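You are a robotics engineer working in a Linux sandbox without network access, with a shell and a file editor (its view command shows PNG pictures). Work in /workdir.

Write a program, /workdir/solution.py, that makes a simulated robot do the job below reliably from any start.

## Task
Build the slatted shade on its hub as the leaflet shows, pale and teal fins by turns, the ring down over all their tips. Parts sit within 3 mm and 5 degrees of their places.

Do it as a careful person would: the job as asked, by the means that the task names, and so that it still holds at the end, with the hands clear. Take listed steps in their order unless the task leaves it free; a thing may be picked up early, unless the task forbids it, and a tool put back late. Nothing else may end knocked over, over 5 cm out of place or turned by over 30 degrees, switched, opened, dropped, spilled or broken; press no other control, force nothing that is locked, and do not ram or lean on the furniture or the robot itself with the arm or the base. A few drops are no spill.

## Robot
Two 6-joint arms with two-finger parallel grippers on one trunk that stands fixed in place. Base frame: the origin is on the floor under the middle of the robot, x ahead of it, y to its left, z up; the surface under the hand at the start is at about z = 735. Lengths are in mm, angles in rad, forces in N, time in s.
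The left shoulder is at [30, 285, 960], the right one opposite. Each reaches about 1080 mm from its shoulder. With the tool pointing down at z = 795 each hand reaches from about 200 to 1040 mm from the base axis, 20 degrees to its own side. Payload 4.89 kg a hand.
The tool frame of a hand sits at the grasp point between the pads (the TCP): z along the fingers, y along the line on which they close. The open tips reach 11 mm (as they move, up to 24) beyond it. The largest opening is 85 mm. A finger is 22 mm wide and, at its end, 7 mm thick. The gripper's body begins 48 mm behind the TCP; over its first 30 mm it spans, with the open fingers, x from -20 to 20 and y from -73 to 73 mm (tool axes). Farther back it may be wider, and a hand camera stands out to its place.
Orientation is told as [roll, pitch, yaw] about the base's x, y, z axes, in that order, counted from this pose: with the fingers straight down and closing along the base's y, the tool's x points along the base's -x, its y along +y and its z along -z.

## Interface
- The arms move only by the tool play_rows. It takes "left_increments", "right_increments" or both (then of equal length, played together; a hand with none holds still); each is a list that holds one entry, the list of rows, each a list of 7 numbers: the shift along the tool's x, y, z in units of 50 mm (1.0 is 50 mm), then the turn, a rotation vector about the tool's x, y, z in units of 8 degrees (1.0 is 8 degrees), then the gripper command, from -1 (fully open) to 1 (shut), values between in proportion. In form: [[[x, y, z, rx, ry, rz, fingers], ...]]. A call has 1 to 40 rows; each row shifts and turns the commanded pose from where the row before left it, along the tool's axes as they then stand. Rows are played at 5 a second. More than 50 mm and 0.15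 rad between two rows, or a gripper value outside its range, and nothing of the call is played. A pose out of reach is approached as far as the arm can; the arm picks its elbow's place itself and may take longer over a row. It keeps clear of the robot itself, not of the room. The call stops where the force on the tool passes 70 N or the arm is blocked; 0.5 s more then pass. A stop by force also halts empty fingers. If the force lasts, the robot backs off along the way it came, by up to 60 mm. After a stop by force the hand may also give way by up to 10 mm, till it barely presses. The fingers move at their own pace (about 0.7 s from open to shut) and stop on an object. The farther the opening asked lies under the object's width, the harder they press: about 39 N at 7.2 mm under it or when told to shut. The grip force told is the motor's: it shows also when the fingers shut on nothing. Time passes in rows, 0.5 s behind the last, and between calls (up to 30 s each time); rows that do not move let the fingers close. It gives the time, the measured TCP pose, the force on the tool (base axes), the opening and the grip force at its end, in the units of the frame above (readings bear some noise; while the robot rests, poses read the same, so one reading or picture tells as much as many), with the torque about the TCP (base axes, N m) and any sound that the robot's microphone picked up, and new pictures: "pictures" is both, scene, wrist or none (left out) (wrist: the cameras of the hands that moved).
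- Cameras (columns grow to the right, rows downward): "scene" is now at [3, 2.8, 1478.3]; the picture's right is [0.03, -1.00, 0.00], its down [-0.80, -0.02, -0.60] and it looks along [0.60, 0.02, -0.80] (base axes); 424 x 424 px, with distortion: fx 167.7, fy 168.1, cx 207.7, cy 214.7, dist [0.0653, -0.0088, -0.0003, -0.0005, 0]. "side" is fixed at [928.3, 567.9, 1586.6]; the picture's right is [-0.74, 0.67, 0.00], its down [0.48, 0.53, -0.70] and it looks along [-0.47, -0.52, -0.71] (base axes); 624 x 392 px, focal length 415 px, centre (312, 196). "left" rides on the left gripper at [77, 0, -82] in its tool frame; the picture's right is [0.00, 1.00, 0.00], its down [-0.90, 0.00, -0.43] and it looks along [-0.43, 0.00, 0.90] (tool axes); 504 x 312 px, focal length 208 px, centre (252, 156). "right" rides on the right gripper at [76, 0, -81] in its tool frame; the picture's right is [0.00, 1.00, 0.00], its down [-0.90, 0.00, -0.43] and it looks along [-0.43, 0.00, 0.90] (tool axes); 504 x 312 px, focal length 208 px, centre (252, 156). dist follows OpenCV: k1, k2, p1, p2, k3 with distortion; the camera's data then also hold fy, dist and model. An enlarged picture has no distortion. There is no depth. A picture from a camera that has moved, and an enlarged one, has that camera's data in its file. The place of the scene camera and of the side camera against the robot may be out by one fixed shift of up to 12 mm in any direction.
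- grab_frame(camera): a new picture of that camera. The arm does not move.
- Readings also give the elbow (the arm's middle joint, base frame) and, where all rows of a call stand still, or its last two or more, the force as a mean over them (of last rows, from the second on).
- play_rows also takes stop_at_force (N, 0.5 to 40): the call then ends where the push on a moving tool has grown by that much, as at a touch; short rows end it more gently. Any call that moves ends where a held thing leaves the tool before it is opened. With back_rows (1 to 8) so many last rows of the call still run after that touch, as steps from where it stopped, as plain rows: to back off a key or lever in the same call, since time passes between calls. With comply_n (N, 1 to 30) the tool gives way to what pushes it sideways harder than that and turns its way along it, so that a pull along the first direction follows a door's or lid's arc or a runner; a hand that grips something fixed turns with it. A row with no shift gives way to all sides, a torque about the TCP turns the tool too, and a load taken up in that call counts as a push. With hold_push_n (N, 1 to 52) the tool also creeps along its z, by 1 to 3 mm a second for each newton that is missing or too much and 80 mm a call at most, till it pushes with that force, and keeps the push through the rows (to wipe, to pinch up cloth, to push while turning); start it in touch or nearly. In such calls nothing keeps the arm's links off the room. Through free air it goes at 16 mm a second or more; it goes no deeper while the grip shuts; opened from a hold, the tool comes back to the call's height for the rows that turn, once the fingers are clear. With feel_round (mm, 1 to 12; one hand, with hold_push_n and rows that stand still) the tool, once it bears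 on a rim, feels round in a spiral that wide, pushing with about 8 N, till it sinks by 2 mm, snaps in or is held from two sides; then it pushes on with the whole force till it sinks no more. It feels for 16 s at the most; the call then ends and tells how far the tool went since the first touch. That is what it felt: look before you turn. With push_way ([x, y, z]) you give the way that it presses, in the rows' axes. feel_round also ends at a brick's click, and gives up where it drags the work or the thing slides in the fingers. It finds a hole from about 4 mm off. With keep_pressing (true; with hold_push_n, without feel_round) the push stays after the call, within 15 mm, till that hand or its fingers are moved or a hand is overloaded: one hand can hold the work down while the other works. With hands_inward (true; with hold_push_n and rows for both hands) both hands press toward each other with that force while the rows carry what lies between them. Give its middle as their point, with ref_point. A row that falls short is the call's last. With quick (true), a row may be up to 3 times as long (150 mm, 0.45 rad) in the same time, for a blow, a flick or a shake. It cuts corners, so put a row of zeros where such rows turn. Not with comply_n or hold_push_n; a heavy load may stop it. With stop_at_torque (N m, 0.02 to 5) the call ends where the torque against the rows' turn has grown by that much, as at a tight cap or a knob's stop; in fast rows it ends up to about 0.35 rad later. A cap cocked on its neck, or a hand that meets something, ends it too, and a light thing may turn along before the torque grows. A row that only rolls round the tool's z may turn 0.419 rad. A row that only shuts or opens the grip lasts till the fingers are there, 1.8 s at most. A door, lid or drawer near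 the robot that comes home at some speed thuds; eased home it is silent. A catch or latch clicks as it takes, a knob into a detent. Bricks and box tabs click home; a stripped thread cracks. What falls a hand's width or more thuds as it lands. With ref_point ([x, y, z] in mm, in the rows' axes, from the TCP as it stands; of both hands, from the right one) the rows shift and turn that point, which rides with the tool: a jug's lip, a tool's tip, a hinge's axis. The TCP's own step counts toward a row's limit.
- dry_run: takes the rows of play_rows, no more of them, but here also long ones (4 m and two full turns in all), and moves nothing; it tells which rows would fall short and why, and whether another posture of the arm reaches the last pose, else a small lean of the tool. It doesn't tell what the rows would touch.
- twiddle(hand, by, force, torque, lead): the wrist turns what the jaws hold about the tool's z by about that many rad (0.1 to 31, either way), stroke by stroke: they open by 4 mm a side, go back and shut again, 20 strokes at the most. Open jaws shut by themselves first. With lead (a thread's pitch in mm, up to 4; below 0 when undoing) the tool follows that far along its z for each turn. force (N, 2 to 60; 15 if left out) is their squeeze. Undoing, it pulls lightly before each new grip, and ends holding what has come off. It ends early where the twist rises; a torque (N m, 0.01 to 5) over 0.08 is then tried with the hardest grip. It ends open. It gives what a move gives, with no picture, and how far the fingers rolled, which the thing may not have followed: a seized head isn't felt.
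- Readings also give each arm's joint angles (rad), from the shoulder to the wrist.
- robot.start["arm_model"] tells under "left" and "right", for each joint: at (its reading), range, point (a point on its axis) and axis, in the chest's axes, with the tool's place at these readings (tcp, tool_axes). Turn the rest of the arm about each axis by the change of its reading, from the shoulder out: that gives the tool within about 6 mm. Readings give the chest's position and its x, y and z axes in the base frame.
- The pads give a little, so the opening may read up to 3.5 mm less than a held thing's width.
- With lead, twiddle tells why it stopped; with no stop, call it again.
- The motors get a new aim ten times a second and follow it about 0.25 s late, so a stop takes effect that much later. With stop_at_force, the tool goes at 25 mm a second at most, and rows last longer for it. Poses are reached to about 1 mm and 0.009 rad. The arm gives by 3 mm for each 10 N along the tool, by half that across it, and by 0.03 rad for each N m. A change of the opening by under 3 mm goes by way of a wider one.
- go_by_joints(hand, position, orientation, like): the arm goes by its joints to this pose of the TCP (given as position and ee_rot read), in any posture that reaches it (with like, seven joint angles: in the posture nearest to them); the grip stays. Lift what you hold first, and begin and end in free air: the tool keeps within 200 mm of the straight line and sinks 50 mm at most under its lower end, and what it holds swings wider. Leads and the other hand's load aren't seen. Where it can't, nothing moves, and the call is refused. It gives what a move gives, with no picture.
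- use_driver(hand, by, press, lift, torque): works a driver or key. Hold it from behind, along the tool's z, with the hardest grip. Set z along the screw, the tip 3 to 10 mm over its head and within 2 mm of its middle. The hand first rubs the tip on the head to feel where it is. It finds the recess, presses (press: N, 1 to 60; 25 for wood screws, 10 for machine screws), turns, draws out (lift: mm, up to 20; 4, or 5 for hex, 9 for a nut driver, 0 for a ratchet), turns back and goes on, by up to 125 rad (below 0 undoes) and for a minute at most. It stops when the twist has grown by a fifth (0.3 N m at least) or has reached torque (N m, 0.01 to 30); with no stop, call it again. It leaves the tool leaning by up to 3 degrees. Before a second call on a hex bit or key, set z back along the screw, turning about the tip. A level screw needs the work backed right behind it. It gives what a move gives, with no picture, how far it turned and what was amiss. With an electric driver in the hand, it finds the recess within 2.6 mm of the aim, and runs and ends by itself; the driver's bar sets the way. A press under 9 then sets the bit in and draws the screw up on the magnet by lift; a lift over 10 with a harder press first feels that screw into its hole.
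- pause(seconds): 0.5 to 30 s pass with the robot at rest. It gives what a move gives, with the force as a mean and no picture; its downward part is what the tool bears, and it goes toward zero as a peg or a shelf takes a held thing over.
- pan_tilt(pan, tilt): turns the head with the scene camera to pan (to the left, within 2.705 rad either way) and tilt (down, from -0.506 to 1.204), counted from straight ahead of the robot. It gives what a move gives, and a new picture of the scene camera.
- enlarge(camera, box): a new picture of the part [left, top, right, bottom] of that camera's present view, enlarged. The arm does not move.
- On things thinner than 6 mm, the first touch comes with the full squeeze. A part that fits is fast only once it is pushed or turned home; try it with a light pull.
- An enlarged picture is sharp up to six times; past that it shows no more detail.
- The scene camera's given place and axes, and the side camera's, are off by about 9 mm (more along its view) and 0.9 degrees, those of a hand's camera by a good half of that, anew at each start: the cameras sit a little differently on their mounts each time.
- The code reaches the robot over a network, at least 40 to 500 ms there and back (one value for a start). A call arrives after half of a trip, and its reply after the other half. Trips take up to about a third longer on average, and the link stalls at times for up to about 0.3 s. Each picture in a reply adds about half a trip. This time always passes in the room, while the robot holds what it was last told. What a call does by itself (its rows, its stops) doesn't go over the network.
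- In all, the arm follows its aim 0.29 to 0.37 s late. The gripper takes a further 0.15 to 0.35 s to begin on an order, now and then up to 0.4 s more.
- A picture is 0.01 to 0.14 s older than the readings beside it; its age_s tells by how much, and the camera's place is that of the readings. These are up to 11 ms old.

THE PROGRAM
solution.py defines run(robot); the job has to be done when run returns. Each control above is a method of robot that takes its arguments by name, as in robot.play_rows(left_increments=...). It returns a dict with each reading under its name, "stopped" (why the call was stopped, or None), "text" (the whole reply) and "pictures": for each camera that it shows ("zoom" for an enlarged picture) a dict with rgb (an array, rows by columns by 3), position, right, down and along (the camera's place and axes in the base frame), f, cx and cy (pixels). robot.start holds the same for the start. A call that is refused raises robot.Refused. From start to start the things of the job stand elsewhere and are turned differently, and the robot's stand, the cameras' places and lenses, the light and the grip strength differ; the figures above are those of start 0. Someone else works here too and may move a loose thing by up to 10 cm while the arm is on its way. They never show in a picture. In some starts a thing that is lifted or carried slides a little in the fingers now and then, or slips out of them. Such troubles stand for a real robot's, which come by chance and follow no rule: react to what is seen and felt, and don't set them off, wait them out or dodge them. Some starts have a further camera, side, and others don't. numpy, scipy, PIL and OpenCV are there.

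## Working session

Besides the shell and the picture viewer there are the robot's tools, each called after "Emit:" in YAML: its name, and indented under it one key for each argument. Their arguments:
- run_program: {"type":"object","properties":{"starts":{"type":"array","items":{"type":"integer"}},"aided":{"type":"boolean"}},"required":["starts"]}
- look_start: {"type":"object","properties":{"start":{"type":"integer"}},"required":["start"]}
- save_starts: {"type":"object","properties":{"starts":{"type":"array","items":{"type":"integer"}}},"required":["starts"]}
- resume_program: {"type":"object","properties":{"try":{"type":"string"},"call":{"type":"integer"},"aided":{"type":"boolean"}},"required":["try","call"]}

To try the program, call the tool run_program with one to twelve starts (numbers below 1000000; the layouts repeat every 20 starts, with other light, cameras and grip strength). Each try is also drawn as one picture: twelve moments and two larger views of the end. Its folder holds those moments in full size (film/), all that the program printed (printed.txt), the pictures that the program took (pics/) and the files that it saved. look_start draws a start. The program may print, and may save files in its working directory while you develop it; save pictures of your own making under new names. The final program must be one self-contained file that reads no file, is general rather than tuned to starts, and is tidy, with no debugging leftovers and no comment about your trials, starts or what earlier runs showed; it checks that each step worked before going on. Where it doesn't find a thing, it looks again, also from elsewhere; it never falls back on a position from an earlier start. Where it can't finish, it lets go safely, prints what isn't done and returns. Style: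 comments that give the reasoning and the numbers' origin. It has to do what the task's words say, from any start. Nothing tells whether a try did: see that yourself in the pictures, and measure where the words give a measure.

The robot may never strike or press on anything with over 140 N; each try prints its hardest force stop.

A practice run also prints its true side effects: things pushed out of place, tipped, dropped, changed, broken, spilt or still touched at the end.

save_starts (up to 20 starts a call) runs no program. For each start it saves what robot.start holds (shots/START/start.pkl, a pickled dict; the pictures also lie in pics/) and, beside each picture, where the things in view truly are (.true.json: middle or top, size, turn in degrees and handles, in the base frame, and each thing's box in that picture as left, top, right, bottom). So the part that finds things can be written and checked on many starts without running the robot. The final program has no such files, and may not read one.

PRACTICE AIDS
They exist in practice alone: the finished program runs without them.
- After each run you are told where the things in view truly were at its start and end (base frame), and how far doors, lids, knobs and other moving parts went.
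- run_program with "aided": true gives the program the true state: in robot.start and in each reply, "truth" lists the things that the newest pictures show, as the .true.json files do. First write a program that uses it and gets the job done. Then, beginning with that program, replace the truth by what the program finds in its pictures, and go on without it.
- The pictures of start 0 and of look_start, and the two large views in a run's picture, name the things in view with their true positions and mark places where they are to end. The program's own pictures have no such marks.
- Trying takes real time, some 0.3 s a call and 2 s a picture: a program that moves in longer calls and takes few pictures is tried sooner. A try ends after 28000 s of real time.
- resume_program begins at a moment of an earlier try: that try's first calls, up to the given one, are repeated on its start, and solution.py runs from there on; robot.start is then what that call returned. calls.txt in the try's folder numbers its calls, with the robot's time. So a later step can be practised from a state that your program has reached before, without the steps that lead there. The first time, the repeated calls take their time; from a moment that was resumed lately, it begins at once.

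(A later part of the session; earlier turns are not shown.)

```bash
        middle = carry(body.tool(hand) @ held, part.middle)
        for yaw, pitch in ((90, -50), (65, -35), (115, -35)):
            view = self.scene.view_from(watcher, middle, 320, 105, yaw * SIDE[hand], pitch)
            seen = self.in_hand(part, hand, held, view, PINCHED)
            if seen is not None:
                self.scene.park(watcher)
                return seen
        raise Trouble(f"the held {part.name} was not recognised")

    def hover(self, part, hand, held, seats):
        """Brings the measured part over its seat, on a hub that was measured just before.

        Gives the part's pose in the tool and that of its seat.
        """
        body, scene = self.body, self.scene
        for _ in range(4):
            if part is self.ring:
                # The ring blocks its own hand's view of the hub, but that hand sees the ring well.
                body.travel(hand, self.station(hand, 280), CARRY)
                body.travel(other(hand), body.watching(other(hand), carry(scene.hub, (0, 0, 70)), 300, 0, 22), OVER)
                still = scene.check_hub(other(hand))
                scene.park(other(hand))
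            else:
                held = self.inspect(part, hand, held)
            seat = self.best_seat(hand, held, seats)[1]
            rise = 60 if part is self.ring else 180     # either way it clears the tips by 30 mm
            body.travel(hand, shift(z=rise) @ scene.hub @ seat @ inv(held), OVER)
            if part is self.ring:
                view = body.look(hand, (body.tool(hand) @ held)[:3, 3], 80)
                seen = self.in_hand(part, hand, held, view, FREE)
                still, held = (False, held) if seen is None else (still, seen)
            else:
                still = scene.check_hub(hand, placed(part.shape, body.tool(hand) @ held))
            if still:
                return held, scene.hub @ seat
        raise Trouble(f"the {part.name} could not be lined up with the hub")

    def lower(self, part, hand, held, place, nudges):
        """Lowers the held part onto its place; True once it bears well below the rim of its joint.

        It may bear early then, for a part slides down in the fingers, never up. Where it
        lands on the rim instead, it is lifted and tried again.
        """
        body = self.body
        goal, hovering = place @ inv(held), body.aim[hand]
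        over = shift(z=part.lead + 4) @ goal
        early = body.play(hand, over, step=5, stop_at_force=4)
        log('LOWER early',(body.tool(hand)-goal)[:3,3]) if early else None
        for nudge in () if early else nudges:
            body.settle(hand, shift(*place[:3, :2] @ nudge) @ over, carry(held, part.nose))
            start = body.aim[hand]
            bore = body.play(hand, shift(z=goal[2, 3] - 6 - body.tool(hand)[2, 3]) @ start,
                             step=2.5, rest=2, stop_at_force=part.press)
            log('  down',carry(body.tool(hand)@held,part.nose)-carry(place,part.nose),round(gap(body.tool(hand),goal)[1],2),'F',body.force(hand),'t',body.reply['time'])
            if (body.tool(hand) - goal)[2, 3] < part.lead - 3.5 and (bore or body.force(hand)[2] > 3):
                return True
            log('LOWER miss')
            body.move(hand, start, step=5)
        body.move(hand, shift(z=25) @ body.aim[hand], step=8)
        body.move(hand, shift(z=(hovering - body.aim[hand])[2, 3]) @ body.aim[hand])
        return False

    def set_down(self, part, hand, held, seats):
        """Sets the held part on the hub, lets go and gives the place."""
        body = self.body
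        for nudges in NUDGES:
            held, place = self.hover(part, hand, held, seats)
            if self.lower(part, hand, held, place, nudges):
                opening, body.load[hand] = body.load[hand] + 15, 0.0
                body.fingers(hand, opening)
                body.move(hand, shift(z=65) @ body.aim[hand], step=15)
                return place
        raise Trouble(f"the {part.name} would not go onto the hub")

    def shows_seated(self, part, hand, place):
        """Whether a slanting look from one side or the other shows the part on its place."""
        scene = self.scene
        yaw = self.body.angles(hand, self.body.aim[hand])[2]
        shape = STANDING_FIN if part is self.fin else part.shape
        for swing in (-55, -110):
            view = scene.view_from(hand, carry(place, part.middle), 290, 85, yaw + swing * np.copysign(1, yaw), 0)
            if stands_at(shape, view, place, [] if part is self.ring else scene.hiders()):
                return True
        return False

    # ------------------------------------------------------------ the steps

    def let_go(self):
        """Opens both hands and draws them back along their fingers."""
        body = self.body
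        body.load = {hand: 0.0 for hand in HANDS}
        for hand in HANDS:
            if body.asked[hand] < OPEN:
                body.fingers(hand, min(body.opening(hand) + 15, OPEN))
                body.move(hand, body.aim[hand] @ shift(z=-60), step=15)
        self.scene.park(*HANDS)

    def put(self, part, seats, take):
        """Takes a part and seats it. If it gets away, it is sought and taken from where it lies."""
        body, scene = self.body, self.scene
        for _ in range(6):
            try:
                hand, held = take()
                place = self.set_down(part, hand, held, seats)
                if self.shows_seated(part, hand, place):
                    return
                near = place[:3, 3]
            except Slipped:
                near = next(body.tool(hand)[:3, 3] for hand in HANDS if body.load[hand])
                log('SLIPPED',near,'t',body.reply['time'],'call',REC.n)
                body.reply = body.robot.pause(seconds=3)    # till it has come to rest
                self.let_go()
            pose = scene.seek(part, near, 220, [scene.hub @ seats[0]])
            middle, tilt = gap(shift(*carry(pose, part.middle)), shift(*carry(scene.hub @ seats[0], part.middle)))[0], tilt_of(pose)
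            if middle < 2 and min(tilt, 180 - tilt) < 2.5:
                return

            def take(pose=pose):
                return self.take_loose(part, pose, seats)
        raise Trouble(f"the {part.name} keeps getting away")

    def put_loose(self, part, seats):
        def take():
            pose = self.scene.loose.pop(part.name)
            return self.take_loose(part, pose, seats)
        self.put(part, seats, take)
        self.undone.remove(part.name)

    def put_fins(self, colour, slots):
        scene, grip = self.scene, self.fin.grips[0]

        def advantage(hand, slot):
            """Each hand takes the slots that it reaches best compared with the other hand."""
            own, others = (self.best_seat(h, inv(grip.pose), [in_hub(slot)])[0] for h in (hand, other(hand)))
            return own - others

        for hand in HANDS:
            for index in [i for i, c in scene.stock[hand].items() if c == colour]:
                slot = max((s for s in slots if s not in scene.slots), key=lambda s: advantage(hand, s))
                log('== fin',hand,index,colour,slot,round(wrap(yaw_of(scene.hub) + 45 * slot)),round(self.best_seat(hand, inv(grip.pose), [in_hub(slot)])[0]),'call',REC.n)
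                scene.park(other(hand))
                self.put(self.fin, [in_hub(slot)], lambda: self.take_from_rack(hand, index))
                scene.slots.add(slot)
                self.undone.remove(f"{colour} fin")

    def build(self):
        scene = self.scene
        scene.park(*HANDS)
        self.body.face_table()
        scene.find_hub()
        for hand in HANDS:
            scene.take_stock(hand)
        for part in (self.ring, self.liner):
            scene.loose[part.name] = scene.seek(part)
        scene.railed = hand_for(scene.loose["ring"][:3, 3])
        self.steps()

    def steps(self):
        scene = self.scene
        log('== liner call',REC.n)
        if "liner" in self.undone:
            self.put_loose(self.liner, turned(np.eye(4), range(0, 360, 15)))
        scene.liner_on = True
        self.put_fins("pale", (0, 2, 4, 6))
        self.put_fins("teal", (1, 3, 5, 7))
        log('== ring call',REC.n)
        self.put_loose(self.ring, turned(shift(z=FIN_HIGH + RING_THICK), range(0, 360, 45)))
        scene.park(*HANDS)


def run(robot):
    Job(robot).build()


E
cat > src/35_locate.py <<'E'
def locate(part, views, place, span, likely, hiders):
    """Finds a part in views from several sides, however it lies within `span` of a place.

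    One view proposes poses; each is moved along that view's line of sight till the others
    agree, for its height is unknown, and is then fitted to all. Gives the pose, or None.
    """
    shape = part.shape

    def fitted(pose):
        centred = Group([(shape, shift(*-np.array(part.middle)))])
        pose, share = fit(centred, views, pose @ shift(*part.middle), FREE, (8, 5, 3, 2, 1.5), hiders)
        return pose @ shift(*-np.array(part.middle)), share

    depths = [view.nearest(hiders) for view in views]
    fits = [fitted(pose) for pose in likely]
    for lies in part.lies:
        if max([share for _, share in fits], default=0) > 0.7:
            break
        for view in views:
            step = 2.3 * view.depth(place) / view.f
            for pose in search(shape, [view], [shift(*place) @ lie for lie in lies], (span, span), step, hiders, 6):
                sight = unit(view.pose[:3, 3] - carry(pose, part.middle))
                offsets = np.arange(-20, 150, 1.5)[:, None] * sight
                scores = sum(v.edge_scores(shape, pose, offsets, depth) for v, depth in zip(views, depths))
                fits.append(fitted(shift(*offsets[scores.argmax()]) @ pose))
    fits.sort(key=lambda entry: -entry[1])
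    log('  located',[(carry(p,part.middle).round(),round(tilt_of(p)),round(s,2)) for p,s in fits[:3]])
    return fits[0][0] if fits[0][1] > SURE else None


E
cat > dev/rec.py <<'E'
# ---- dev harness: records all replies, injects drops
import pickle as _pk, time as _tm, traceback as _tb, copy as _cp
_LOG=open('log.txt','w')
def log(*a): _LOG.write(' '.join(str(x) for x in a)+'\n'); _LOG.flush()
np.set_printoptions(suppress=True,precision=2,linewidth=200,legacy='1.25')
DEV=dict(drop=0,skip=False)
#CONFIG
class _Rec:
    def __init__(s,r):
        s._r=r; s.start=r.start; s.Refused=r.Refused; s._f=open('rec.pkl','wb'); _pk.dump(r.start,s._f); s.n=0
        s.fuse=None; s.rng=np.random.default_rng(int(abs(sum(r.start['left_position']))*10)+DEV.get('seed',0)); s.seen=None
    def __getattr__(s,name):
        def call(**k):
            if name=='play_rows' and s.fuse is not None:
                for h in HANDS:
                    if JOB.body.load[h] and h+'_increments' in k:
                        rows=k[h+'_increments'][0]; moving=sum(any(abs(v)>1e-6 for v in r[:6]) for r in rows)
                        if s.fuse<moving:
                            rows+=[[0.]*6+[1.] for _ in range(max(0,min(40,s.fuse+8)-len(rows)))]
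                            for r in rows[s.fuse:s.fuse+4]: r[6]=max(-1,1-2*(JOB.body.load[h]+8)/OPEN)
                            log('INJECT drop in row',s.fuse,'of',len(rows),'from',JOB.body.tool(h)[:3,3]); s.fuse=None
                        else: s.fuse-=moving
            out=getattr(s._r,name)(**k); s.n+=1; _pk.dump((name,k,out),s._f); s._f.flush()
            if out.get('stopped') and 'as much as was asked' not in out['stopped']: log('   [%d] stopped: %s'%(s.n,out['stopped']))
            for l in out['text'].split('\n'):
                if 'heard' in l: log('   [%d] %s'%(s.n,l))
            return out
        return call
def _state(job):
    return _cp.deepcopy(dict(scene={k:v for k,v in vars(job.scene).items() if k!='body'},undone=job.undone,body={k:v for k,v in vars(job.body).items() if k not in('robot','reply')}))
_put=Job.put
def _put2(self,part,seats,take):
    _pk.dump(_state(self),open('state_%04d.pkl'%REC.n,'wb'))
    if REC.rng.random()<DEV['drop']: REC.fuse=int(REC.rng.integers(4,DEV.get('late',60)))
    try: _put(self,part,seats,take)
    except Trouble as e:
        if not DEV['skip']: raise
        log('SKIP',e); self.let_go()
    REC.fuse=None
Job.put=_put2
_survey=Scene.survey
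def _survey2(self,part,place,span,likely):
    st=_state(JOB); pose=_survey(self,part,place,span,likely)
    _pk.dump(dict(st,part=part.name,place=place,span=span,likely=likely,pose=pose,call=REC.n),open('survey_%04d.pkl'%REC.n,'wb')); return pose
Scene.survey=_survey2
def run(robot):
    global REC,JOB
    REC=_Rec(robot); t=_tm.time()
    try:
        JOB=Job(REC); JOB.build()
    except Exception: log(_tb.format_exc()); print('EXC')
    log('real time',_tm.time()-t,'cpu',_tm.process_time())
E
cat > mk.sh <<'E'
cat src/[0-9]*.py dev/rec.py | sed "s/^#CONFIG/DEV.update($1)/" > solution.py; python3 -m py_compile solution.py
E
sh mk.sh "drop=1,skip=True"; cat > dev/common.py <<'E'
import sys,glob,pickle,time
exec(''.join(open(f).read() for f in sorted(glob.glob('/workdir/src/[1-5]*.py'))))
np.set_printoptions(suppress=True,precision=2,linewidth=200,legacy='1.25')
QUIET=[False]
def log(*a):
    if not QUIET[0]: print(*a)
class REC: n=0
def recs(d):
    f=open(d+'/rec.pkl','rb'); out=[('start',{},pickle.load(f))]
    while True:
        try: out.append(pickle.load(f))
        except EOFError: return out
def toolof(r,h):
    a=np.degrees(r[h+'_ee_rot']); return tool_at(r[h+'_position'],a[2],a[1],a[0])
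def fakejob(start=1):
    class R: pass
    R.start=pickle.load(open('/workdir/shots/%d/start.pkl'%start,'rb')); return Job(R)
E
cat > dev/plan.py <<'E'
from common import *
t=time.time(); J=fakejob(); print(time.time()-t,[len(p.grips) for p in (J.fin,J.liner,J.ring)],[[len(l) for l in p.lies] for p in (J.fin,J.liner,J.ring)])
S=J.scene; S.hub=shift(580,30,757)@turn(yaw=14); S.racks={'left':shift(552,305,759),'right':shift(552,-255,759)}
S.stock={h:{i:'teal' for i in range(4)} for h in HANDS}; S.railed='right'
print(J.fin.grips[0].pose)
LS=turned(np.eye(4), range(0, 360, 15)); RS=turned(shift(z=FIN_HIGH + RING_THICK), range(0, 360, 45))
def T(name,part,pose,seats):
    t=time.time(); print('--',name)
    try: J.plan_grip(part,pose,seats)
    except Trouble as e: print(e)
    print('   %.1fs'%(time.time()-t))
T('liner',J.liner,shift(652,378,744),LS)
T('liner near',J.liner,shift(515,110,735),LS)
T('liner lying',J.liner,shift(700,300,744)@J.liner.lies[1][5],LS)
T('ring',J.ring,shift(696,-255,764),RS)
T('ring on table',J.ring,shift(760,0,743),RS)
S.liner_on=True; S.slots={0,2,4,6}
for k in (0,20,72,100,144,160,216,250): T('fin %d'%k,J.fin,shift(700,280,744)@J.fin.lies[0][k],[in_hub(1)])
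T('fin in slot',J.fin,S.hub@in_hub(1),[in_hub(1)])
S.slots=set(range(8)); T('ring on top',J.ring,S.hub@shift(z=140),RS)
for hx,hy in ((726,23),(697,-51),(674,-66),(493,23)):
    S.hub=shift(hx,hy,757); print(hx,hy,[[round(J.best_seat(h,inv(J.fin.grips[0].pose),[turn(yaw=a)@shift(x=56)])[0]) for a in range(0,360,20)] for h in HANDS])
E
cd dev; python3 plan.py
```

```text
0.30823779106140137 [202, 312, 32] [[288, 5184], [9, 300], [9, 630]]
[[ -1.     0.     0.    12.  ]
 [  0.     1.     0.     0.  ]
 [  0.     0.    -1.   102.98]
 [  0.     0.     0.     1.  ]]
-- liner
options 22
plan left [652.   378.   830.78] [ 0.  0. 45.] final True w 59.0 75.0 room 5.781735757517708 77.9
   0.1s
-- liner near
options 38
plan left [515.   110.   821.78] [0. 0. 0.] final True w 59.0 75.0 room 46.0 77.9
   0.1s
-- liner lying
options 83
plan left [710.83 306.25 773.28] [ 0. -0. 30.] final False w 59.0 75.0 room 10.5 50.157894188185054
   0.5s
-- ring
options 11
plan right [ 714.66 -209.96  779.04] [  0.    0.  -22.5] final True w 34.5 50.5 room 0.39999999999997726 77.15
   0.1s
-- ring on table
options 28
plan left [778.66  45.04 758.04] [  0.    0.  -22.5] final True w 34.5 50.5 room 0.39999999999997726 77.15
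   0.1s
-- fin 0
options 2
plan left [661.84 281.53 766.86] [   0.      0.   -157.98] final False w 36.2 52.2 room 0.39999999999997726 48.219804203953835
   0.1s
-- fin 20
options 10
plan left [691.31 280.01 766.71] [  0.     0.   -82.85] final False w 37.6 53.6 room 0.39999999999997726 50.40327867598607
   0.1s
-- fin 72
options 3
plan left [701.52 271.44 766.71] [0.   0.   2.85] final False w 37.6 53.6 room 0.39999999999997726 50.40327867598607
   0.1s
-- fin 100
options 10
plan left [704.34 287.53 766.71] [ -0.     0.   -37.15] final False w 37.6 53.6 room 0.39999999999997726 49.91094271078914
   0.1s
-- fin 144
options 12
plan left [705.05 280.   773.99] [ 0.   17.15  0.  ] final False w 5.8 21.8 room 3.684127344636522 50.43937846106554
   0.1s
-- fin 160
options 51
plan left [700.16 280.91 774.51] [ 0.   -2.85 80.  ] final False w 5.8 21.8 room 5.983641007546339 50.10624214789893
   0.2s
-- fin 216
options 10
plan left [702.12 280.   795.93] [-0.    2.85  0.  ] final False w 5.8 21.8 room 27.40124100754622 50.208209544492625
   0.1s
-- fin 250
options 15
plan left [709.02 278.41 795.85] [  0.     3.65 -10.  ] final False w 5.8 21.8 room 27.183100757385773 50.09166697858001
   0.2s
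-- fin in slot
options 8
plan left [615.02  88.29 865.97] [ 0.  0. 59.] final True w 5.8 21.8 room 30.266938561662755 72.1
   0.1s
-- ring on top
options 31
plan left [587.21  78.21 906.64] [ 0.   0.  -8.5] final True w 34.5 50.5 room 22.0 77.15
   0.1s
726 23 [[13, 24, 40, 54, 52, 50, 48, 19, -43, 21, 44, 46, 48, 33, 17, 6, 1, 4], [-8, -18, -22, -18, -8, 8, 26, 46, 44, 31, -33, 8, 48, 50, 52, 40, 21, 4]]
697 -51 [[0, 13, 31, 50, 52, 50, 48, -1, -24, 40, 44, 46, 30, 12, -3, -12, -15, -11], [49, 40, 38, 43, 52, 50, 48, 46, 44, 17, -45, 23, 48, 50, 52, 54, 56, 58]]
674 -66 [[10, 24, 41, 54, 52, 50, 48, -6, -18, 42, 44, 46, 37, 19, 4, -4, -6, -2], [60, 58, 56, 54, 52, 50, 48, 46, 44, 15, -43, 25, 48, 50, 52, 54, 56, 58]]
493 23 [[60, 58, 56, 54, 52, 50, 48, -8, -14, 42, 44, 46, 48, 50, 52, 54, 56, 58], [60, 58, 56, 54, 52, 50, 48, 46, 44, 42, -1, -21, 48, 50, 52, 54, 56, 58]]
```

```bash
cd /workdir && ls && wc -l src/* dev/* && cat mk.sh && cat src/10_head.py src/20_shapes.py
```

```text
__pycache__
dev
lay.py
lay.txt
m.py
mk.sh
old
pics
runs
shots
solution.py
src
start0
   110 src/10_head.py
   206 src/20_shapes.py
    86 src/25_parts.py
   203 src/30_vision.py
    30 src/35_locate.py
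   166 src/40_robot.py
   611 src/50_job.py
    12 dev/arm.py
    33 dev/cal.py
    17 dev/common.py
    51 dev/eng.py
    22 dev/ex1.py
    28 dev/ex2.py
    17 dev/ex3.py
    28 dev/ex4.py
    11 dev/ex5.py
     1 dev/fix0_left.npy
     2 dev/fix0_right.npy
    23 dev/g1.py
    47 dev/g2.py
    11 dev/g3.py
    19 dev/kin.py
    39 dev/lib0.py
    21 dev/ortho.py
    12 dev/pic.py
    22 dev/plan.py
    52 dev/rec.py
    29 dev/stand.py
    17 dev/t1.py
    22 dev/t2.py
    23 dev/t3.py
  1971 total
cat src/[0-9]*.py dev/rec.py | sed "s/^#CONFIG/DEV.update($1)/" > solution.py; python3 -m py_compile solution.py
"""Builds the slatted shade in the leaflet's order: liner over the lamp, four pale fins,
four teal fins between them (bellies outward), then the ring down over the eight tips.

Every part is found by laying its known outline over the pictures. The slots leave only
some 0.4 mm of play, so the hand cameras are first calibrated on the hub, and each part
is measured again in the hand before it is set down.

Lengths are in mm, forces in N. A pose is a 4 x 4 matrix in the base frame.
"""
import itertools
from collections import namedtuple

import cv2
import numpy as np
from scipy.ndimage import gaussian_filter1d
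from scipy.optimize import least_squares
from scipy.spatial.transform import Rotation

# The kit, measured in close-ups with a calibrated hand camera.
TABLE = 735.0                       # as told; the hub's measured top refines it
HUB_RADIUS, HUB_THICK = 82.0, 22.0
HUB_SLOT = (56.0, 20.3, 6.1)        # radius of a slot's middle, its length and width as seen
LAMP_RADIUS, LAMP_HIGH = 26.0, 9.0
RING_RADIUS, RING_HOLE, RING_THICK = 66.0, 33.0, 8.0
RING_SLOT = (49.0, 14.8, 6.6)
RING_REST, RACK_TOP = 29.0, 24.0    # over the table: the ring's top on its rails, a rack's top
RACK_PITCH = 64.0
LINER_RADIUS, LINER_BORE, LINER_HIGH = 29.5, 27.3, 105.0
BOARD_THICK = 9.0
FIN_THICK, FIN_HIGH, FIN_TAB = 5.8, 124.0, 12.7     # FIN_HIGH: from shoulder to shoulder
FIN_FOOT, FIN_TIP = (-9.8, 9.8), (-13.7, -0.3)      # the tabs' spans, outward from the foot's middle

HANDS = ("left", "right")
SIDE = {"left": 1.0, "right": -1.0}
OPEN = 85.0


class Trouble(Exception):
    """A step could not be done or confirmed."""


class Slipped(Exception):
    """The held part has left the fingers."""


# ---------------------------------------------------------------- poses

def shift(x=0.0, y=0.0, z=0.0):
    pose = np.eye(4)
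    pose[:3, 3] = x, y, z
    return pose


def turn(roll=0.0, pitch=0.0, yaw=0.0):
    """A turn in degrees about the fixed x, y and z axes, in that order."""
    pose = np.eye(4)
    pose[:3, :3] = Rotation.from_euler("xyz", [roll, pitch, yaw], degrees=True).as_matrix()
    return pose


def twist(six):
    """The pose given by a shift and a rotation vector."""
    pose = shift(*six[:3])
    pose[:3, :3] = cv2.Rodrigues(np.asarray(six[3:], float))[0]
    return pose


def lean(degrees, toward):
    """Tips the z axis toward a heading, without spinning about it."""
    return turn(yaw=toward) @ turn(pitch=degrees) @ turn(yaw=-toward)


def untwist(pose):
    return np.r_[pose[:3, 3], Rotation.from_matrix(pose[:3, :3]).as_rotvec()]


def carry(pose, points):
    return np.asarray(points, float) @ pose[:3, :3].T + pose[:3, 3]


def unit(vectors):
    return vectors / np.maximum(np.linalg.norm(vectors, axis=-1, keepdims=True), 1e-9)


def wrap(degrees, period=360.0):
    return (degrees + period / 2) % period - period / 2


def yaw_of(pose):
    return np.degrees(np.arctan2(pose[1, 0], pose[0, 0]))


def tilt_of(pose):
    return np.degrees(np.arccos(np.clip(pose[2, 2], -1, 1)))


def gap(a, b):
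    """How far two poses lie apart, in mm and degrees."""
    six = untwist(inv(a) @ b)
    return np.linalg.norm(six[:3]), np.degrees(np.linalg.norm(six[3:]))


inv = np.linalg.inv
DOWN = np.diag([-1.0, 1.0, -1.0, 1.0])      # the tool's axes with the fingers straight down


def tool_at(place, yaw=0.0, pitch=0.0, roll=0.0):
    return shift(*place) @ turn(roll, pitch, yaw) @ DOWN


# ---------------------------------------------------------------- the parts' shapes
# A shape's edges(eye) gives the marks that show from a place in its own frame, one row
# each: a point on an edge, the edge's direction, the way across it, and whether the far
# side of that way is known to be the brighter one (1) or not (0).
# Its pieces are convex sets of points, which serve to tell what it hides.

def marks(points, along, across, brighter=0.0):
    points = np.atleast_2d(points).astype(float)
    return np.c_[points, np.broadcast_to(along, points.shape),
                 np.broadcast_to(across, points.shape), np.full(len(points), brighter)]


def moved(pose, rows):
    axes = pose[:3, :3].T
    return np.c_[carry(pose, rows[:, :3]), rows[:, 3:6] @ axes, rows[:, 6:9] @ axes, rows[:, 9]]


def circle(radius, z, count):
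    angle = np.arange(count) * 2 * np.pi / count
    out = np.c_[np.cos(angle), np.sin(angle), np.zeros(count)]
    return marks(radius * out + [0, 0, z], np.cross([0, 0, 1], out), out)


def box(xs, ys, zs):
    return np.array([(x, y, z) for x in xs for y in ys for z in zs], float)


def drum(radius, low, high):
    return np.vstack([circle(radius, z, 16)[:, :3] for z in (low, high)])


def slot_marks(radius, length, width, slots=range(8)):
    """Slots are darker than the wood round them."""
    one = []
    for side in (-1, 1):
        sides = box(radius + length * np.linspace(-0.36, 0.36, 6), [side * width / 2], [0])
        ends = box([radius + side * length / 2], width * np.array([-0.2, 0, 0.2]), [0])
        one += [marks(sides, (1, 0, 0), (0, side, 0), 1), marks(ends, (0, 1, 0), (side, 0, 0), 1)]
    return np.vstack([np.zeros((0, 10))] + [moved(turn(yaw=45 * k), np.vstack(one)) for k in slots])


class Hub:
    """Origin in the middle of its top face, x along slot 0."""
    pieces = [drum(HUB_RADIUS, -HUB_THICK, 0), drum(LAMP_RADIUS, 0, LAMP_HIGH)]

    def __init__(self, empty_slots=range(8)):
        self.slots = slot_marks(*HUB_SLOT, empty_slots)

    def edges(self, eye):
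        # Where the side wall shows, its two edges are too easily mistaken for each other.
        rim = circle(HUB_RADIUS, 0, 96)
        return np.vstack([self.slots, rim[rim[:, 6:9] @ eye < HUB_RADIUS]])


class Ring:
    """Origin in the middle of its top face, x along a slot."""
    pieces = [np.vstack([carry(turn(yaw=a), box([RING_HOLE, RING_RADIUS], [0], [-RING_THICK, 0]))
                         for a in (start, start + 30)]) for start in range(0, 360, 30)]

    def __init__(self, slots=True):
        self.rows = np.vstack([slot_marks(*RING_SLOT, range(8) if slots else []),
                               circle(RING_RADIUS, 0, 72), circle(RING_HOLE, 0, 36)])

    def edges(self, eye):
        return self.rows


class Liner:
    """Origin in the middle of its foot, z along the tube."""
    pieces = [drum(LINER_RADIUS, z, z + LINER_HIGH / 3) for z in np.arange(3) * LINER_HIGH / 3]

    def edges(self, eye):
        top, foot, bore = (circle(r, z, 40) for r, z in (
            (LINER_RADIUS, LINER_HIGH), (LINER_RADIUS, 0), (LINER_BORE, LINER_HIGH)))
        facing = top[:, 6:9] @ eye > LINER_RADIUS
        rows = [top[~facing], foot[facing]]
        if eye[2] > LINER_HIGH:
            rows.append(bore[facing])
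        distance = np.hypot(*eye[:2])
        if distance > LINER_RADIUS:
            for side in (-1, 1):                # the two lines where the sight grazes the wall
                angle = np.arctan2(eye[1], eye[0]) + side * np.arccos(LINER_RADIUS / distance)
                out = np.array([np.cos(angle), np.sin(angle), 0])
                heights = box([0], [0], np.linspace(4, LINER_HIGH - 4, 20))
                rows.append(marks(LINER_RADIUS * out + heights, (0, 0, 1), out))
        return np.vstack(rows)


def fin_sides(share):
    """The hollow and the bulging edge at a share of the height: both are parabolas."""
    bow = 4 * share * (1 - share)
    return -14.3 - 3.6 * share + 19.3 * bow, 23.8 - 15.8 * share + 24.7 * bow


class Fin:
    """Origin at the root of the foot tab, x toward the belly, z up."""
    _faces = (-FIN_THICK / 2, FIN_THICK / 2)
    pieces = [np.vstack([box(fin_sides(s), (-3, 3), [s * FIN_HIGH]) for s in (low, low + 1 / 6)])
              for low in np.arange(6) / 6] + [box(FIN_TIP, _faces, (FIN_HIGH, FIN_HIGH + FIN_TAB))]

    def __init__(self, foot_shows):
        share = np.linspace(0, 1, 25)
        hollow, belly = (np.c_[side, share * FIN_HIGH] for side in fin_sides(share))
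        top = FIN_HIGH + FIN_TAB
        corners = np.vstack([
            [(FIN_FOOT[0], 0), (FIN_FOOT[0], -FIN_TAB), (FIN_FOOT[1], -FIN_TAB), (FIN_FOOT[1], 0)],
            belly, [(FIN_TIP[1], FIN_HIGH), (FIN_TIP[1], top), (FIN_TIP[0], top), (FIN_TIP[0], FIN_HIGH)],
            hollow[::-1]])
        corners = np.insert(corners, 1, 0, axis=1)
        rows = []
        for a, b in zip(corners, np.roll(corners, -1, axis=0)):
            count = 1 if np.linalg.norm(b - a) < 7.5 else 4
            along = unit(b - a)
            rows.append(marks(np.linspace(a, b, count + 2)[1:-1], along, np.cross([0, 1, 0], along)))
        self.rows = np.vstack(rows)
        if not foot_shows:
            self.rows = self.rows[self.rows[:, 2] > 1]

    def edges(self, eye):
        # An edge is part of the silhouette where just one of its two faces looks at the eye.
        rows = []
        for y in self._faces:
            face = self.rows.copy()
            face[:, 1] = y
            narrow_shows = ((eye - face[:, :3]) * face[:, 6:9]).sum(1) > 0
            rows.append(face[narrow_shows != ((eye[1] - y) * y > 0)])
        return np.vstack(rows)


class Group:
    """Shapes that keep their places to each other, as (shape, pose) pairs."""

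    def __init__(self, members):
        self.members = members

    def edges(self, eye):
        return np.vstack([moved(pose, shape.edges(carry(inv(pose), eye))) for shape, pose in self.members])


RING, LINER, STANDING_FIN, FREE_FIN = Ring(), Liner(), Fin(False), Fin(True)


def placed(shape, pose):
    return [carry(pose, piece) for piece in shape.pieces]


def board_pieces(rails):
    """A parts board in the frame of its rack: the plate, the rack's bar, and the ring's rails."""
    top = BOARD_THICK - RACK_TOP
    pieces = [box((-61, 229), (-135, 135), (-RACK_TOP, top)), box((-29, 29), (-119, 119), (top, 0))]
    return pieces + [box((79, 209), (32.5 * side, 40 * side), (top, -3)) for side in (-1, 1) if rails]


def tip_reach(opening):
    """How far the finger tips reach beyond the TCP: they swing from 24 (shut) to 11 (open)."""
    return 24.0 - 13.0 * (opening / OPEN) ** 2.5


def gripper_pieces(tool, opening):
    """The body, and each finger's pad, back and link, from the given sizes."""
    tip, half = tip_reach(opening), opening / 2
    pieces = [box((-20, 20), (-52 - half / 2, 52 + half / 2), (-78, -48))]
    for side in (-1, 1):
        pieces += [box((-11.5, 11.5), (side * half, side * (half + 8)), (tip - 39, tip)),
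                   box((-8, 8), (side * (half + 8), side * (half + 15)), (tip - 39, tip - 8)),
                   box((-20, 20), (side * half, side * (half + 30)), (-48, tip - 39))]
    return [carry(tool, piece) for piece in pieces]


def hand_pieces(tool, opening):
    """The gripper with its camera and the wrist behind it, with some room to spare."""
    behind = [box((20, 105), (-28, 28), (-120, -58)), drum(48, -140, -78), drum(55, -300, -140)]
    return gripper_pieces(tool, opening) + [carry(tool, piece) for piece in behind]


def apart(pieces, others, axes):
    """The least gap between two sets of pieces, each pair's taken along the best of these axes."""
    spans = [[((piece @ axes).min(0), (piece @ axes).max(0)) for piece in group] for group in (pieces, others)]
    return min(np.maximum(a[0] - b[1], b[0] - a[1]).max() for a, b in itertools.product(*spans))


class Ground:
    """How high the known things stand over each square millimetre of the table."""
    SIZE = 2000

    def __init__(self, table, pieces):
        heights = np.full((self.SIZE, self.SIZE), table, np.float32)
        for piece in sorted(pieces, key=lambda p: p[:, 2].max()):
            cv2.fillConvexPoly(heights, self.footprint(piece), float(piece[:, 2].max()))
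        self.heights = cv2.dilate(heights, np.ones((4, 4), np.uint8))       # for the errors of sight and arm

    def footprint(self, piece):
        pixels = np.clip(piece[:, :2] + (400, self.SIZE / 2), 0, self.SIZE - 1)
        return cv2.convexHull(np.rint(pixels).astype(np.int32))

    def room(self, pieces):
        """How far the pieces could sink before one of them met something."""
        gaps = []
        for piece in pieces:
            hull = self.footprint(piece)
            x, y, wide, high = cv2.boundingRect(hull)
            under = cv2.fillConvexPoly(np.zeros((high, wide), np.uint8), hull - np.int32([x, y]), 1)
            gaps.append(piece[:, 2].min() - self.heights[y:y + high, x:x + wide][under > 0].max())
        return min(gaps)
```

```bash
cd /workdir && cat src/25_parts.py src/30_vision.py
```

```text
# ---------------------------------------------------------------- how the parts lie and are held

# pose: the tool's, in the part's frame. width: what the pads close on. spare: how much less
# deep the tips may go. final: whether the part can be set on the hub from this grip.
Grip = namedtuple("Grip", "pose width spare final")
# lies: sets of ways to lie on the table, the likeliest first. twins: turns that leave it the same.
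# lead: how far above its seat it meets the hub's side of the joint, with its point `nose`.
# press: the push that shows it to be home.
Part = namedtuple("Part", "name shape middle grips lies twins lead nose press")


def grips_at(tips, into, across, width, spare, final=False):
    """The tips end at `tips`, point along `into` and close along `across`; both ways round."""
    grips = []
    for side in (1, -1):
        pose, z, y = np.eye(4), unit(np.array(into, float)), side * unit(np.array(across, float))
        pose[:3] = np.c_[np.cross(y, z), y, z, tips - tip_reach(width) * z]
        grips.append(Grip(pose, width, spare, final))
    return grips


def lying(shape, middle, turns):
    """For each turn, the pose with the shape's middle over the origin and its lowest point on it."""
    poses = [pose @ shift(*-np.array(middle)) for pose in turns]
    return [shift(z=-carry(pose, np.vstack(shape.pieces))[:, 2].min()) @ pose for pose in poses]


def long_ways(rises, spins, yaws):
    """Turns of a long thing: its z axis rises over the level, and it is spun about that axis."""
    return [turn(pitch=90 - rise, yaw=yaw) @ turn(yaw=spin) for rise in rises for spin in spins for yaw in yaws]


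def fin_part():
    middle = (13.5, 0, 58)      # the outline's centroid
    # The final grip is on the neck, nearly over the centroid, so that the weight does not turn it.
    grips = grips_at((12, 0, 79), (0, 0, -1), (0, 1, 0), FIN_THICK, 10, final=True)
    for share, slant in itertools.product((0.4, 0.32, 0.48, 0.24, 0.16), (0, -20, 20, -40, 40)):
        hollow, belly = fin_sides(share)
        slope = (np.mean(fin_sides(share + 0.01)) - np.mean(fin_sides(share - 0.01))) / (0.02 * FIN_HIGH)
        # A frame on the fin's midline: x square to its edges, z along them.
        there = shift((hollow + belly) / 2, 0, share * FIN_HIGH) @ turn(pitch=np.degrees(np.arctan(slope)))
        width = (belly - hollow) * there[0, 0]
        for side in (1, -1):
            by_edges = grips_at((0, 9 * side, 0), (0, side, 0), (1, 0, 0), width, 8.3)
            by_faces = grips_at((12 * side, 0, 0), (side, 0, 0), (0, 1, 0), FIN_THICK, 15)
            grips += [grip._replace(pose=there @ turn(roll=slant) @ grip.pose) for grip in by_edges]
            grips += [grip._replace(pose=there @ turn(pitch=slant) @ grip.pose) for grip in by_faces]
    level = long_ways([0], (90, -90, 0, 180), range(0, 360, 5))         # on a face or on an edge
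    leaning = long_ways((0, 18, -18, 36, -36, 54, -54, 72, 90), range(0, 360, 30), np.arange(0, 360, 7.5))
    lies = [lying(FREE_FIN, middle, turns) for turns in (level, leaning)]
    return Part("fin", FREE_FIN, middle, grips, lies, [np.eye(4)], FIN_TAB, (0, 0, -FIN_TAB), 9)


def liner_part():
    middle, width, grips = (0, 0, LINER_HIGH / 2), 2 * LINER_RADIUS, []
    for yaw in range(0, 180, 15):
        # Over the top, the pads' whole length lies on the wall; from the side, the top stays free.
        some = grips_at((0, 0, LINER_HIGH - 37), (0, 0, -1), (0, 1, 0), width, 10, final=True)
        for high, slant, side in itertools.product((40, 25), (0, 0.4, -0.4), (1, -1)):
            into = unit(np.array([side, 0, slant]))
            some += grips_at((0, 0, high) + 19 * into, into, (0, 1, 0), width, 12)
        grips += [grip._replace(pose=turn(yaw=yaw) @ grip.pose) for grip in some]
    upright = [np.eye(4)] + [lean(11, toward) for toward in range(0, 360, 45)]      # or half on a board
    fallen = long_ways((0, 15, 30, 45, 60), [0], range(0, 360, 6))
    lies = [lying(LINER, middle, turns) for turns in (upright, fallen)]
    twins = [np.eye(4), shift(z=LINER_HIGH) @ turn(roll=180)]
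    return Part("liner", LINER, middle, grips, lies, twins, LAMP_HIGH, (0, 0, 0), 6)


def ring_part():
    middle, band, grips = (0, 0, -RING_THICK / 2), RING_RADIUS - RING_HOLE, []
    for yaw in np.arange(22.5, 360, 45):        # between the slots, the fingers miss the fins
        # The ring is wider than the hand: one finger goes into its hole. Its flat pad
        # bridges the curve, which makes the band seem 1.5 wider.
        some = grips_at((RING_HOLE + band / 2 - 0.75, 0, -RING_THICK - 5), (0, 0, -1), (1, 0, 0),
                        band + 1.5, 7.5, final=True)
        some += grips_at((RING_RADIUS - 26, 0, middle[2]), (-1, 0, 0), (0, 0, 1), RING_THICK, 8)
        grips += [grip._replace(pose=turn(yaw=yaw) @ grip.pose) for grip in some]
    level = [turn(yaw=yaw) for yaw in range(0, 45, 5)]
    leaning = [lean(tilt, toward) @ spin for tilt in range(12, 90, 12) for toward in range(0, 360, 12)
               for spin in level[::3]]
    lies = [lying(RING, middle, turns) for turns in (level, leaning)]
    twins = [np.eye(4), shift(z=-RING_THICK) @ turn(roll=180)]
    return Part("ring", RING, middle, grips, lies, twins, FIN_TAB, (0, 0, 0), 12)


# ---------------------------------------------------------------- finding shapes in pictures

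def camera_pose(picture):
    pose = shift(*picture["position"])
    axes = np.array([picture["right"], picture["down"], picture["along"]]).T
    pose[:3, :3] = Rotation.from_matrix(axes).as_matrix()
    return pose


class View:
    """One undistorted picture. Its camera stands at `given`, corrected by `fix`."""
    WAYS = 12       # edge directions that the coarse search tells apart

    def __init__(self, picture, given, fix, robot_pieces):
        self.given, self.pose = given, given @ fix
        self.f = picture["f"]
        self.middle = np.array([picture["cx"], picture["cy"]]) - 0.5     # counted in pixel indices
        self.rgb = picture["rgb"].astype(np.float32)
        self.size = np.array(self.rgb.shape[1::-1])
        self.robot_pieces = robot_pieces
        self._ways = None

    def project(self, points, pose=None):
        pose = self.pose if pose is None else pose
        local = (points - pose[:3, 3]) @ pose[:3, :3]
        return self.f * local[..., :2] / np.maximum(local[..., 2:], 1) + self.middle

    def depth(self, points):
        return (points - self.pose[:3, 3]) @ self.pose[:3, 2]

    def colour(self, pixels):
        pixels = pixels.astype(np.float32)
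        return cv2.remap(self.rgb, pixels, None, cv2.INTER_LINEAR, borderMode=cv2.BORDER_REPLICATE)

    def nearest(self, pieces):
        """A depth map of the robot's and other known pieces, grown by a few pixels."""
        depths = np.full(self.rgb.shape[:2], 1e5, np.float32)
        pieces = [p for p in self.robot_pieces + list(pieces) if self.depth(p).min() > 5]
        for piece in sorted(pieces, key=lambda p: -self.depth(p).mean()):
            hull = cv2.convexHull(np.clip(self.project(piece), -2e4, 2e4).astype(np.int32))
            cv2.fillConvexPoly(depths, hull, float(self.depth(piece).mean()))
        return cv2.erode(depths, np.ones((7, 7), np.uint8))

    def shows(self, points, depths):
        pixels = np.rint(self.project(points)).astype(int)
        inside = ((pixels > 3) & (pixels < self.size - 4)).all(-1)
        pixels = np.clip(pixels, 0, self.size - 1)
        return inside & (depths[pixels[..., 1], pixels[..., 0]] > self.depth(points) + 3)

    def outline(self, shape, pose):
        """A shape's marks in the base frame, with their pixels and their normals there."""
        rows = moved(pose, shape.edges(carry(inv(pose), self.pose[:3, 3])))
        pixels = self.project(rows[:, :3])
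        along = unit(self.project(rows[:, :3] + rows[:, 3:6]) - pixels)
        normals = np.c_[-along[:, 1], along[:, 0]]
        across = self.project(rows[:, :3] + rows[:, 6:9]) - pixels
        return rows, pixels, normals * np.where((normals * across).sum(1) < 0, -1, 1)[:, None]

    def ways(self):
        """For each direction, a map of how surely an edge runs that way, less its local mean."""
        if self._ways is None:
            image = cv2.GaussianBlur(np.log(self.rgb + 40), (0, 0), 0.8)
            dx, dy = (cv2.Sobel(image, cv2.CV_32F, *order) / 8 for order in ((1, 0), (0, 1)))
            total = (dx * dx + dy * dy).sum(2) + 1e-9
            strength = total / (total + 0.04 ** 2)      # wood grain and noise stay under 0.04
            maps = []
            for angle in np.arange(self.WAYS) * np.pi / self.WAYS:
                part = ((dx * np.cos(angle) + dy * np.sin(angle)) ** 2).sum(2) / total
                sure = cv2.GaussianBlur((strength * part ** 6).astype(np.float32), (0, 0), 1.0)
                maps.append(np.pad((sure - cv2.blur(sure, (17, 17)))[1:-1, 1:-1], 1))
            self._ways = np.array(maps)
        return self._ways

    def edge_scores(self, shape, pose, offsets, depths):
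        """For each offset of the pose, how well the outline lies on edges of its own direction."""
        rows, _, normals = self.outline(shape, pose)
        way = np.rint(np.arctan2(normals[:, 1], normals[:, 0]) / np.pi * self.WAYS).astype(int) % self.WAYS
        points = carry(inv(self.pose), rows[:, :3]).T.astype(np.float32)
        offsets = (offsets @ self.pose[:3, :3]).T.astype(np.float32)
        x, y, z = points[:, None, :] + offsets[:, :, None]
        scale = np.float32(self.f) / np.maximum(z, 1)
        u, v = (np.clip(side * scale + np.float32(middle + 0.5), 0, int(size) - 1).astype(np.int32)
                for side, middle, size in zip((x, y), self.middle, self.size))
        index = v * self.size[0] + u
        return (self.ways().take(index + way * depths.size) * (depths.take(index) > z)).mean(1)

    def edges_near(self, pixels, normals, brighter, reach):
        """The strongest edge within `reach` pixels across each mark: its offset, and if it is one."""
        steps = np.arange(-reach - 2, reach + 2.01, 0.5)
        line = pixels[:, None] + normals[:, None] * steps[:, None]
        along = np.c_[normals[:, 1], -normals[:, 0]][:, None]
        strips = np.array([self.colour(line + k * along) for k in (-1.5, 0, 1.5)])
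        slopes = gaussian_filter1d(strips.mean(0), 1.5, axis=1, order=1)
        score = np.where(brighter[:, None] > 0, slopes[..., 0], np.linalg.norm(slopes, axis=2))[:, 3:-3]
        index = np.arange(len(pixels))
        best = np.clip(score.argmax(1), 1, score.shape[1] - 2)
        before, peak, after = (score[index, best + k] for k in (-1, 0, 1))
        between = np.clip(0.5 * (before - after) / np.minimum(before - 2 * peak + after, -1e-6), -1, 1)
        # A true edge changes the colour across the mark more than along it (both per half pixel).
        sideways = np.linalg.norm(strips[2] - strips[0], axis=2)[index, best + 3] / 6
        real = (peak > 1.2) & (peak >= np.maximum(before, after)) & (peak > 1.5 * sideways)
        return steps[3:-3][best] + 0.5 * between, real


def search(shape, views, starts, span, step, hiders=(), count=3, plane=np.eye(4)):
    """Slides the shape from each pose in `starts`, by up to `span` along the plane's x and y.

    Gives the poses whose outlines lie best on edges of their direction, well apart.
    """
    tiles = [np.linspace(-s, s, 2 * int(np.ceil(s / 50)) + 1)[1::2] for s in span]
    offsets = box(*[np.arange(-s / len(t), s / len(t) + step / 2, step) for s, t in zip(span, tiles)], [0])
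    offsets = offsets @ plane[:3, :3].T
    depths = [view.nearest(hiders) for view in views]
    found = []
    for tile in box(*tiles, [0]) @ plane[:3, :3].T:     # within a tile the outline keeps its look
        for start in starts:
            pose = shift(*tile) @ start
            scores = [view.edge_scores(shape, pose, offsets, depth) for view, depth in zip(views, depths)]
            score = np.mean(scores, axis=0)
            found.append((score.max(), shift(*offsets[score.argmax()]) @ pose))
    best = []
    for _, pose in sorted(found, key=lambda entry: -entry[0]):
        if len(best) < count and all(np.greater(gap(pose, other), (25, 60)).any() for other in best):
            best.append(pose)
    return best


class Match:
    """The edges that one view shows near a shape's outline."""

    def __init__(self, view, shape, pose, depths, reach):
        rows, pixels, normals = view.outline(shape, pose)
        shown = view.shows(rows[:, :3], depths)
        self.view, self.shown, self.marks = view, int(shown.sum()), len(rows)
        self.mm = max(view.depth(rows[:, :3]).mean(), 1) / view.f       # per pixel
        offsets, real = view.edges_near(pixels, normals, rows[:, 9], np.ceil(np.clip(reach / self.mm, 2, 25)))
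        keep = shown & real
        self.points = carry(inv(pose), rows[keep, :3])
        self.normals = normals[keep]
        self.pixels = pixels[keep] + self.normals * offsets[keep, None]

    def errors(self, pose, camera=None):
        """In pixels."""
        return ((self.view.project(carry(pose, self.points), camera) - self.pixels) * self.normals).sum(1)

    def agreeing(self, pose):
        return int((np.abs(self.errors(pose)) < max(1.0, 0.6 / self.mm)).sum())


# How freely a fit may move a shape along and about its own axes (mm and rad; 0 holds it).
FLAT = (30, 30, 0, 0, 0, 0.3)
FREE = (30, 30, 30, 0.3, 0.3, 0.3)
RESTING = (30, 30, 10, 0.2, 0.2, 0.3)
PINCHED = (10, 0, 10, 0, 0.2, 0)        # in the tool's axes: what flat pads leave open


def fit(shape, views, start, freedom, reaches=(5, 3, 2, 1.5), hiders=()):
    """Draws the outline onto the nearest edges, with ever shorter reach (mm).

    Gives the pose and the share of the outline that lies on an edge there. The last count
    looks 3 mm each way, so that a wrong pose scores about a quarter by chance.
    """
    freedom, values = np.array(freedom, float), np.zeros(6)
    depths = [view.nearest(hiders) for view in views]

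    def pose_of(v):
        return start @ twist(v * freedom)

    for reach in reaches:
        matches = [Match(view, shape, pose_of(values), d, reach) for view, d in zip(views, depths)]
        scale = max(0.5, 0.15 * reach / matches[0].mm)

        def errors(v):
            pixels = np.concatenate([match.errors(pose_of(v)) for match in matches]) / scale
            return np.r_[np.sign(pixels) * np.sqrt(np.log1p(pixels ** 2)), v]     # Cauchy loss
        values = least_squares(errors, values, x_scale="jac", max_nfev=25).x
    pose = pose_of(values)
    matches = [Match(view, shape, pose, d, 3) for view, d in zip(views, depths)]
    expected = sum(max(match.shown, 0.3 * match.marks) for match in matches)
    return pose, sum(match.agreeing(pose) for match in matches) / expected


def find(shape, views, starts, span, step, freedom, hiders=(), count=2, plane=np.eye(4)):
    """A search, then a fit of the best places: gives the best pose and its share."""
    fits = [fit(shape, views, pose, freedom, hiders=hiders)
            for pose in search(shape, views, starts, span, step, hiders, count, plane)]
    return max(fits, key=lambda entry: entry[1])


def stands_at(shape, view, pose, hiders):
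    """Whether the view shows the shape within a millimetre or so of the pose.

    An outline that is there scores 0.25 or more, and one laid over other things about 0.05.
    """
    near = box(*[(-1, 0, 1)] * 3)
    log('   stands', type(shape).__name__, round(float(view.edge_scores(shape, pose, near, view.nearest(hiders)).max()), 2))
    return view.edge_scores(shape, pose, near, view.nearest(hiders)).max() > 0.15


def turned(pose, yaws):
    return [pose @ turn(yaw=yaw) for yaw in yaws]
```

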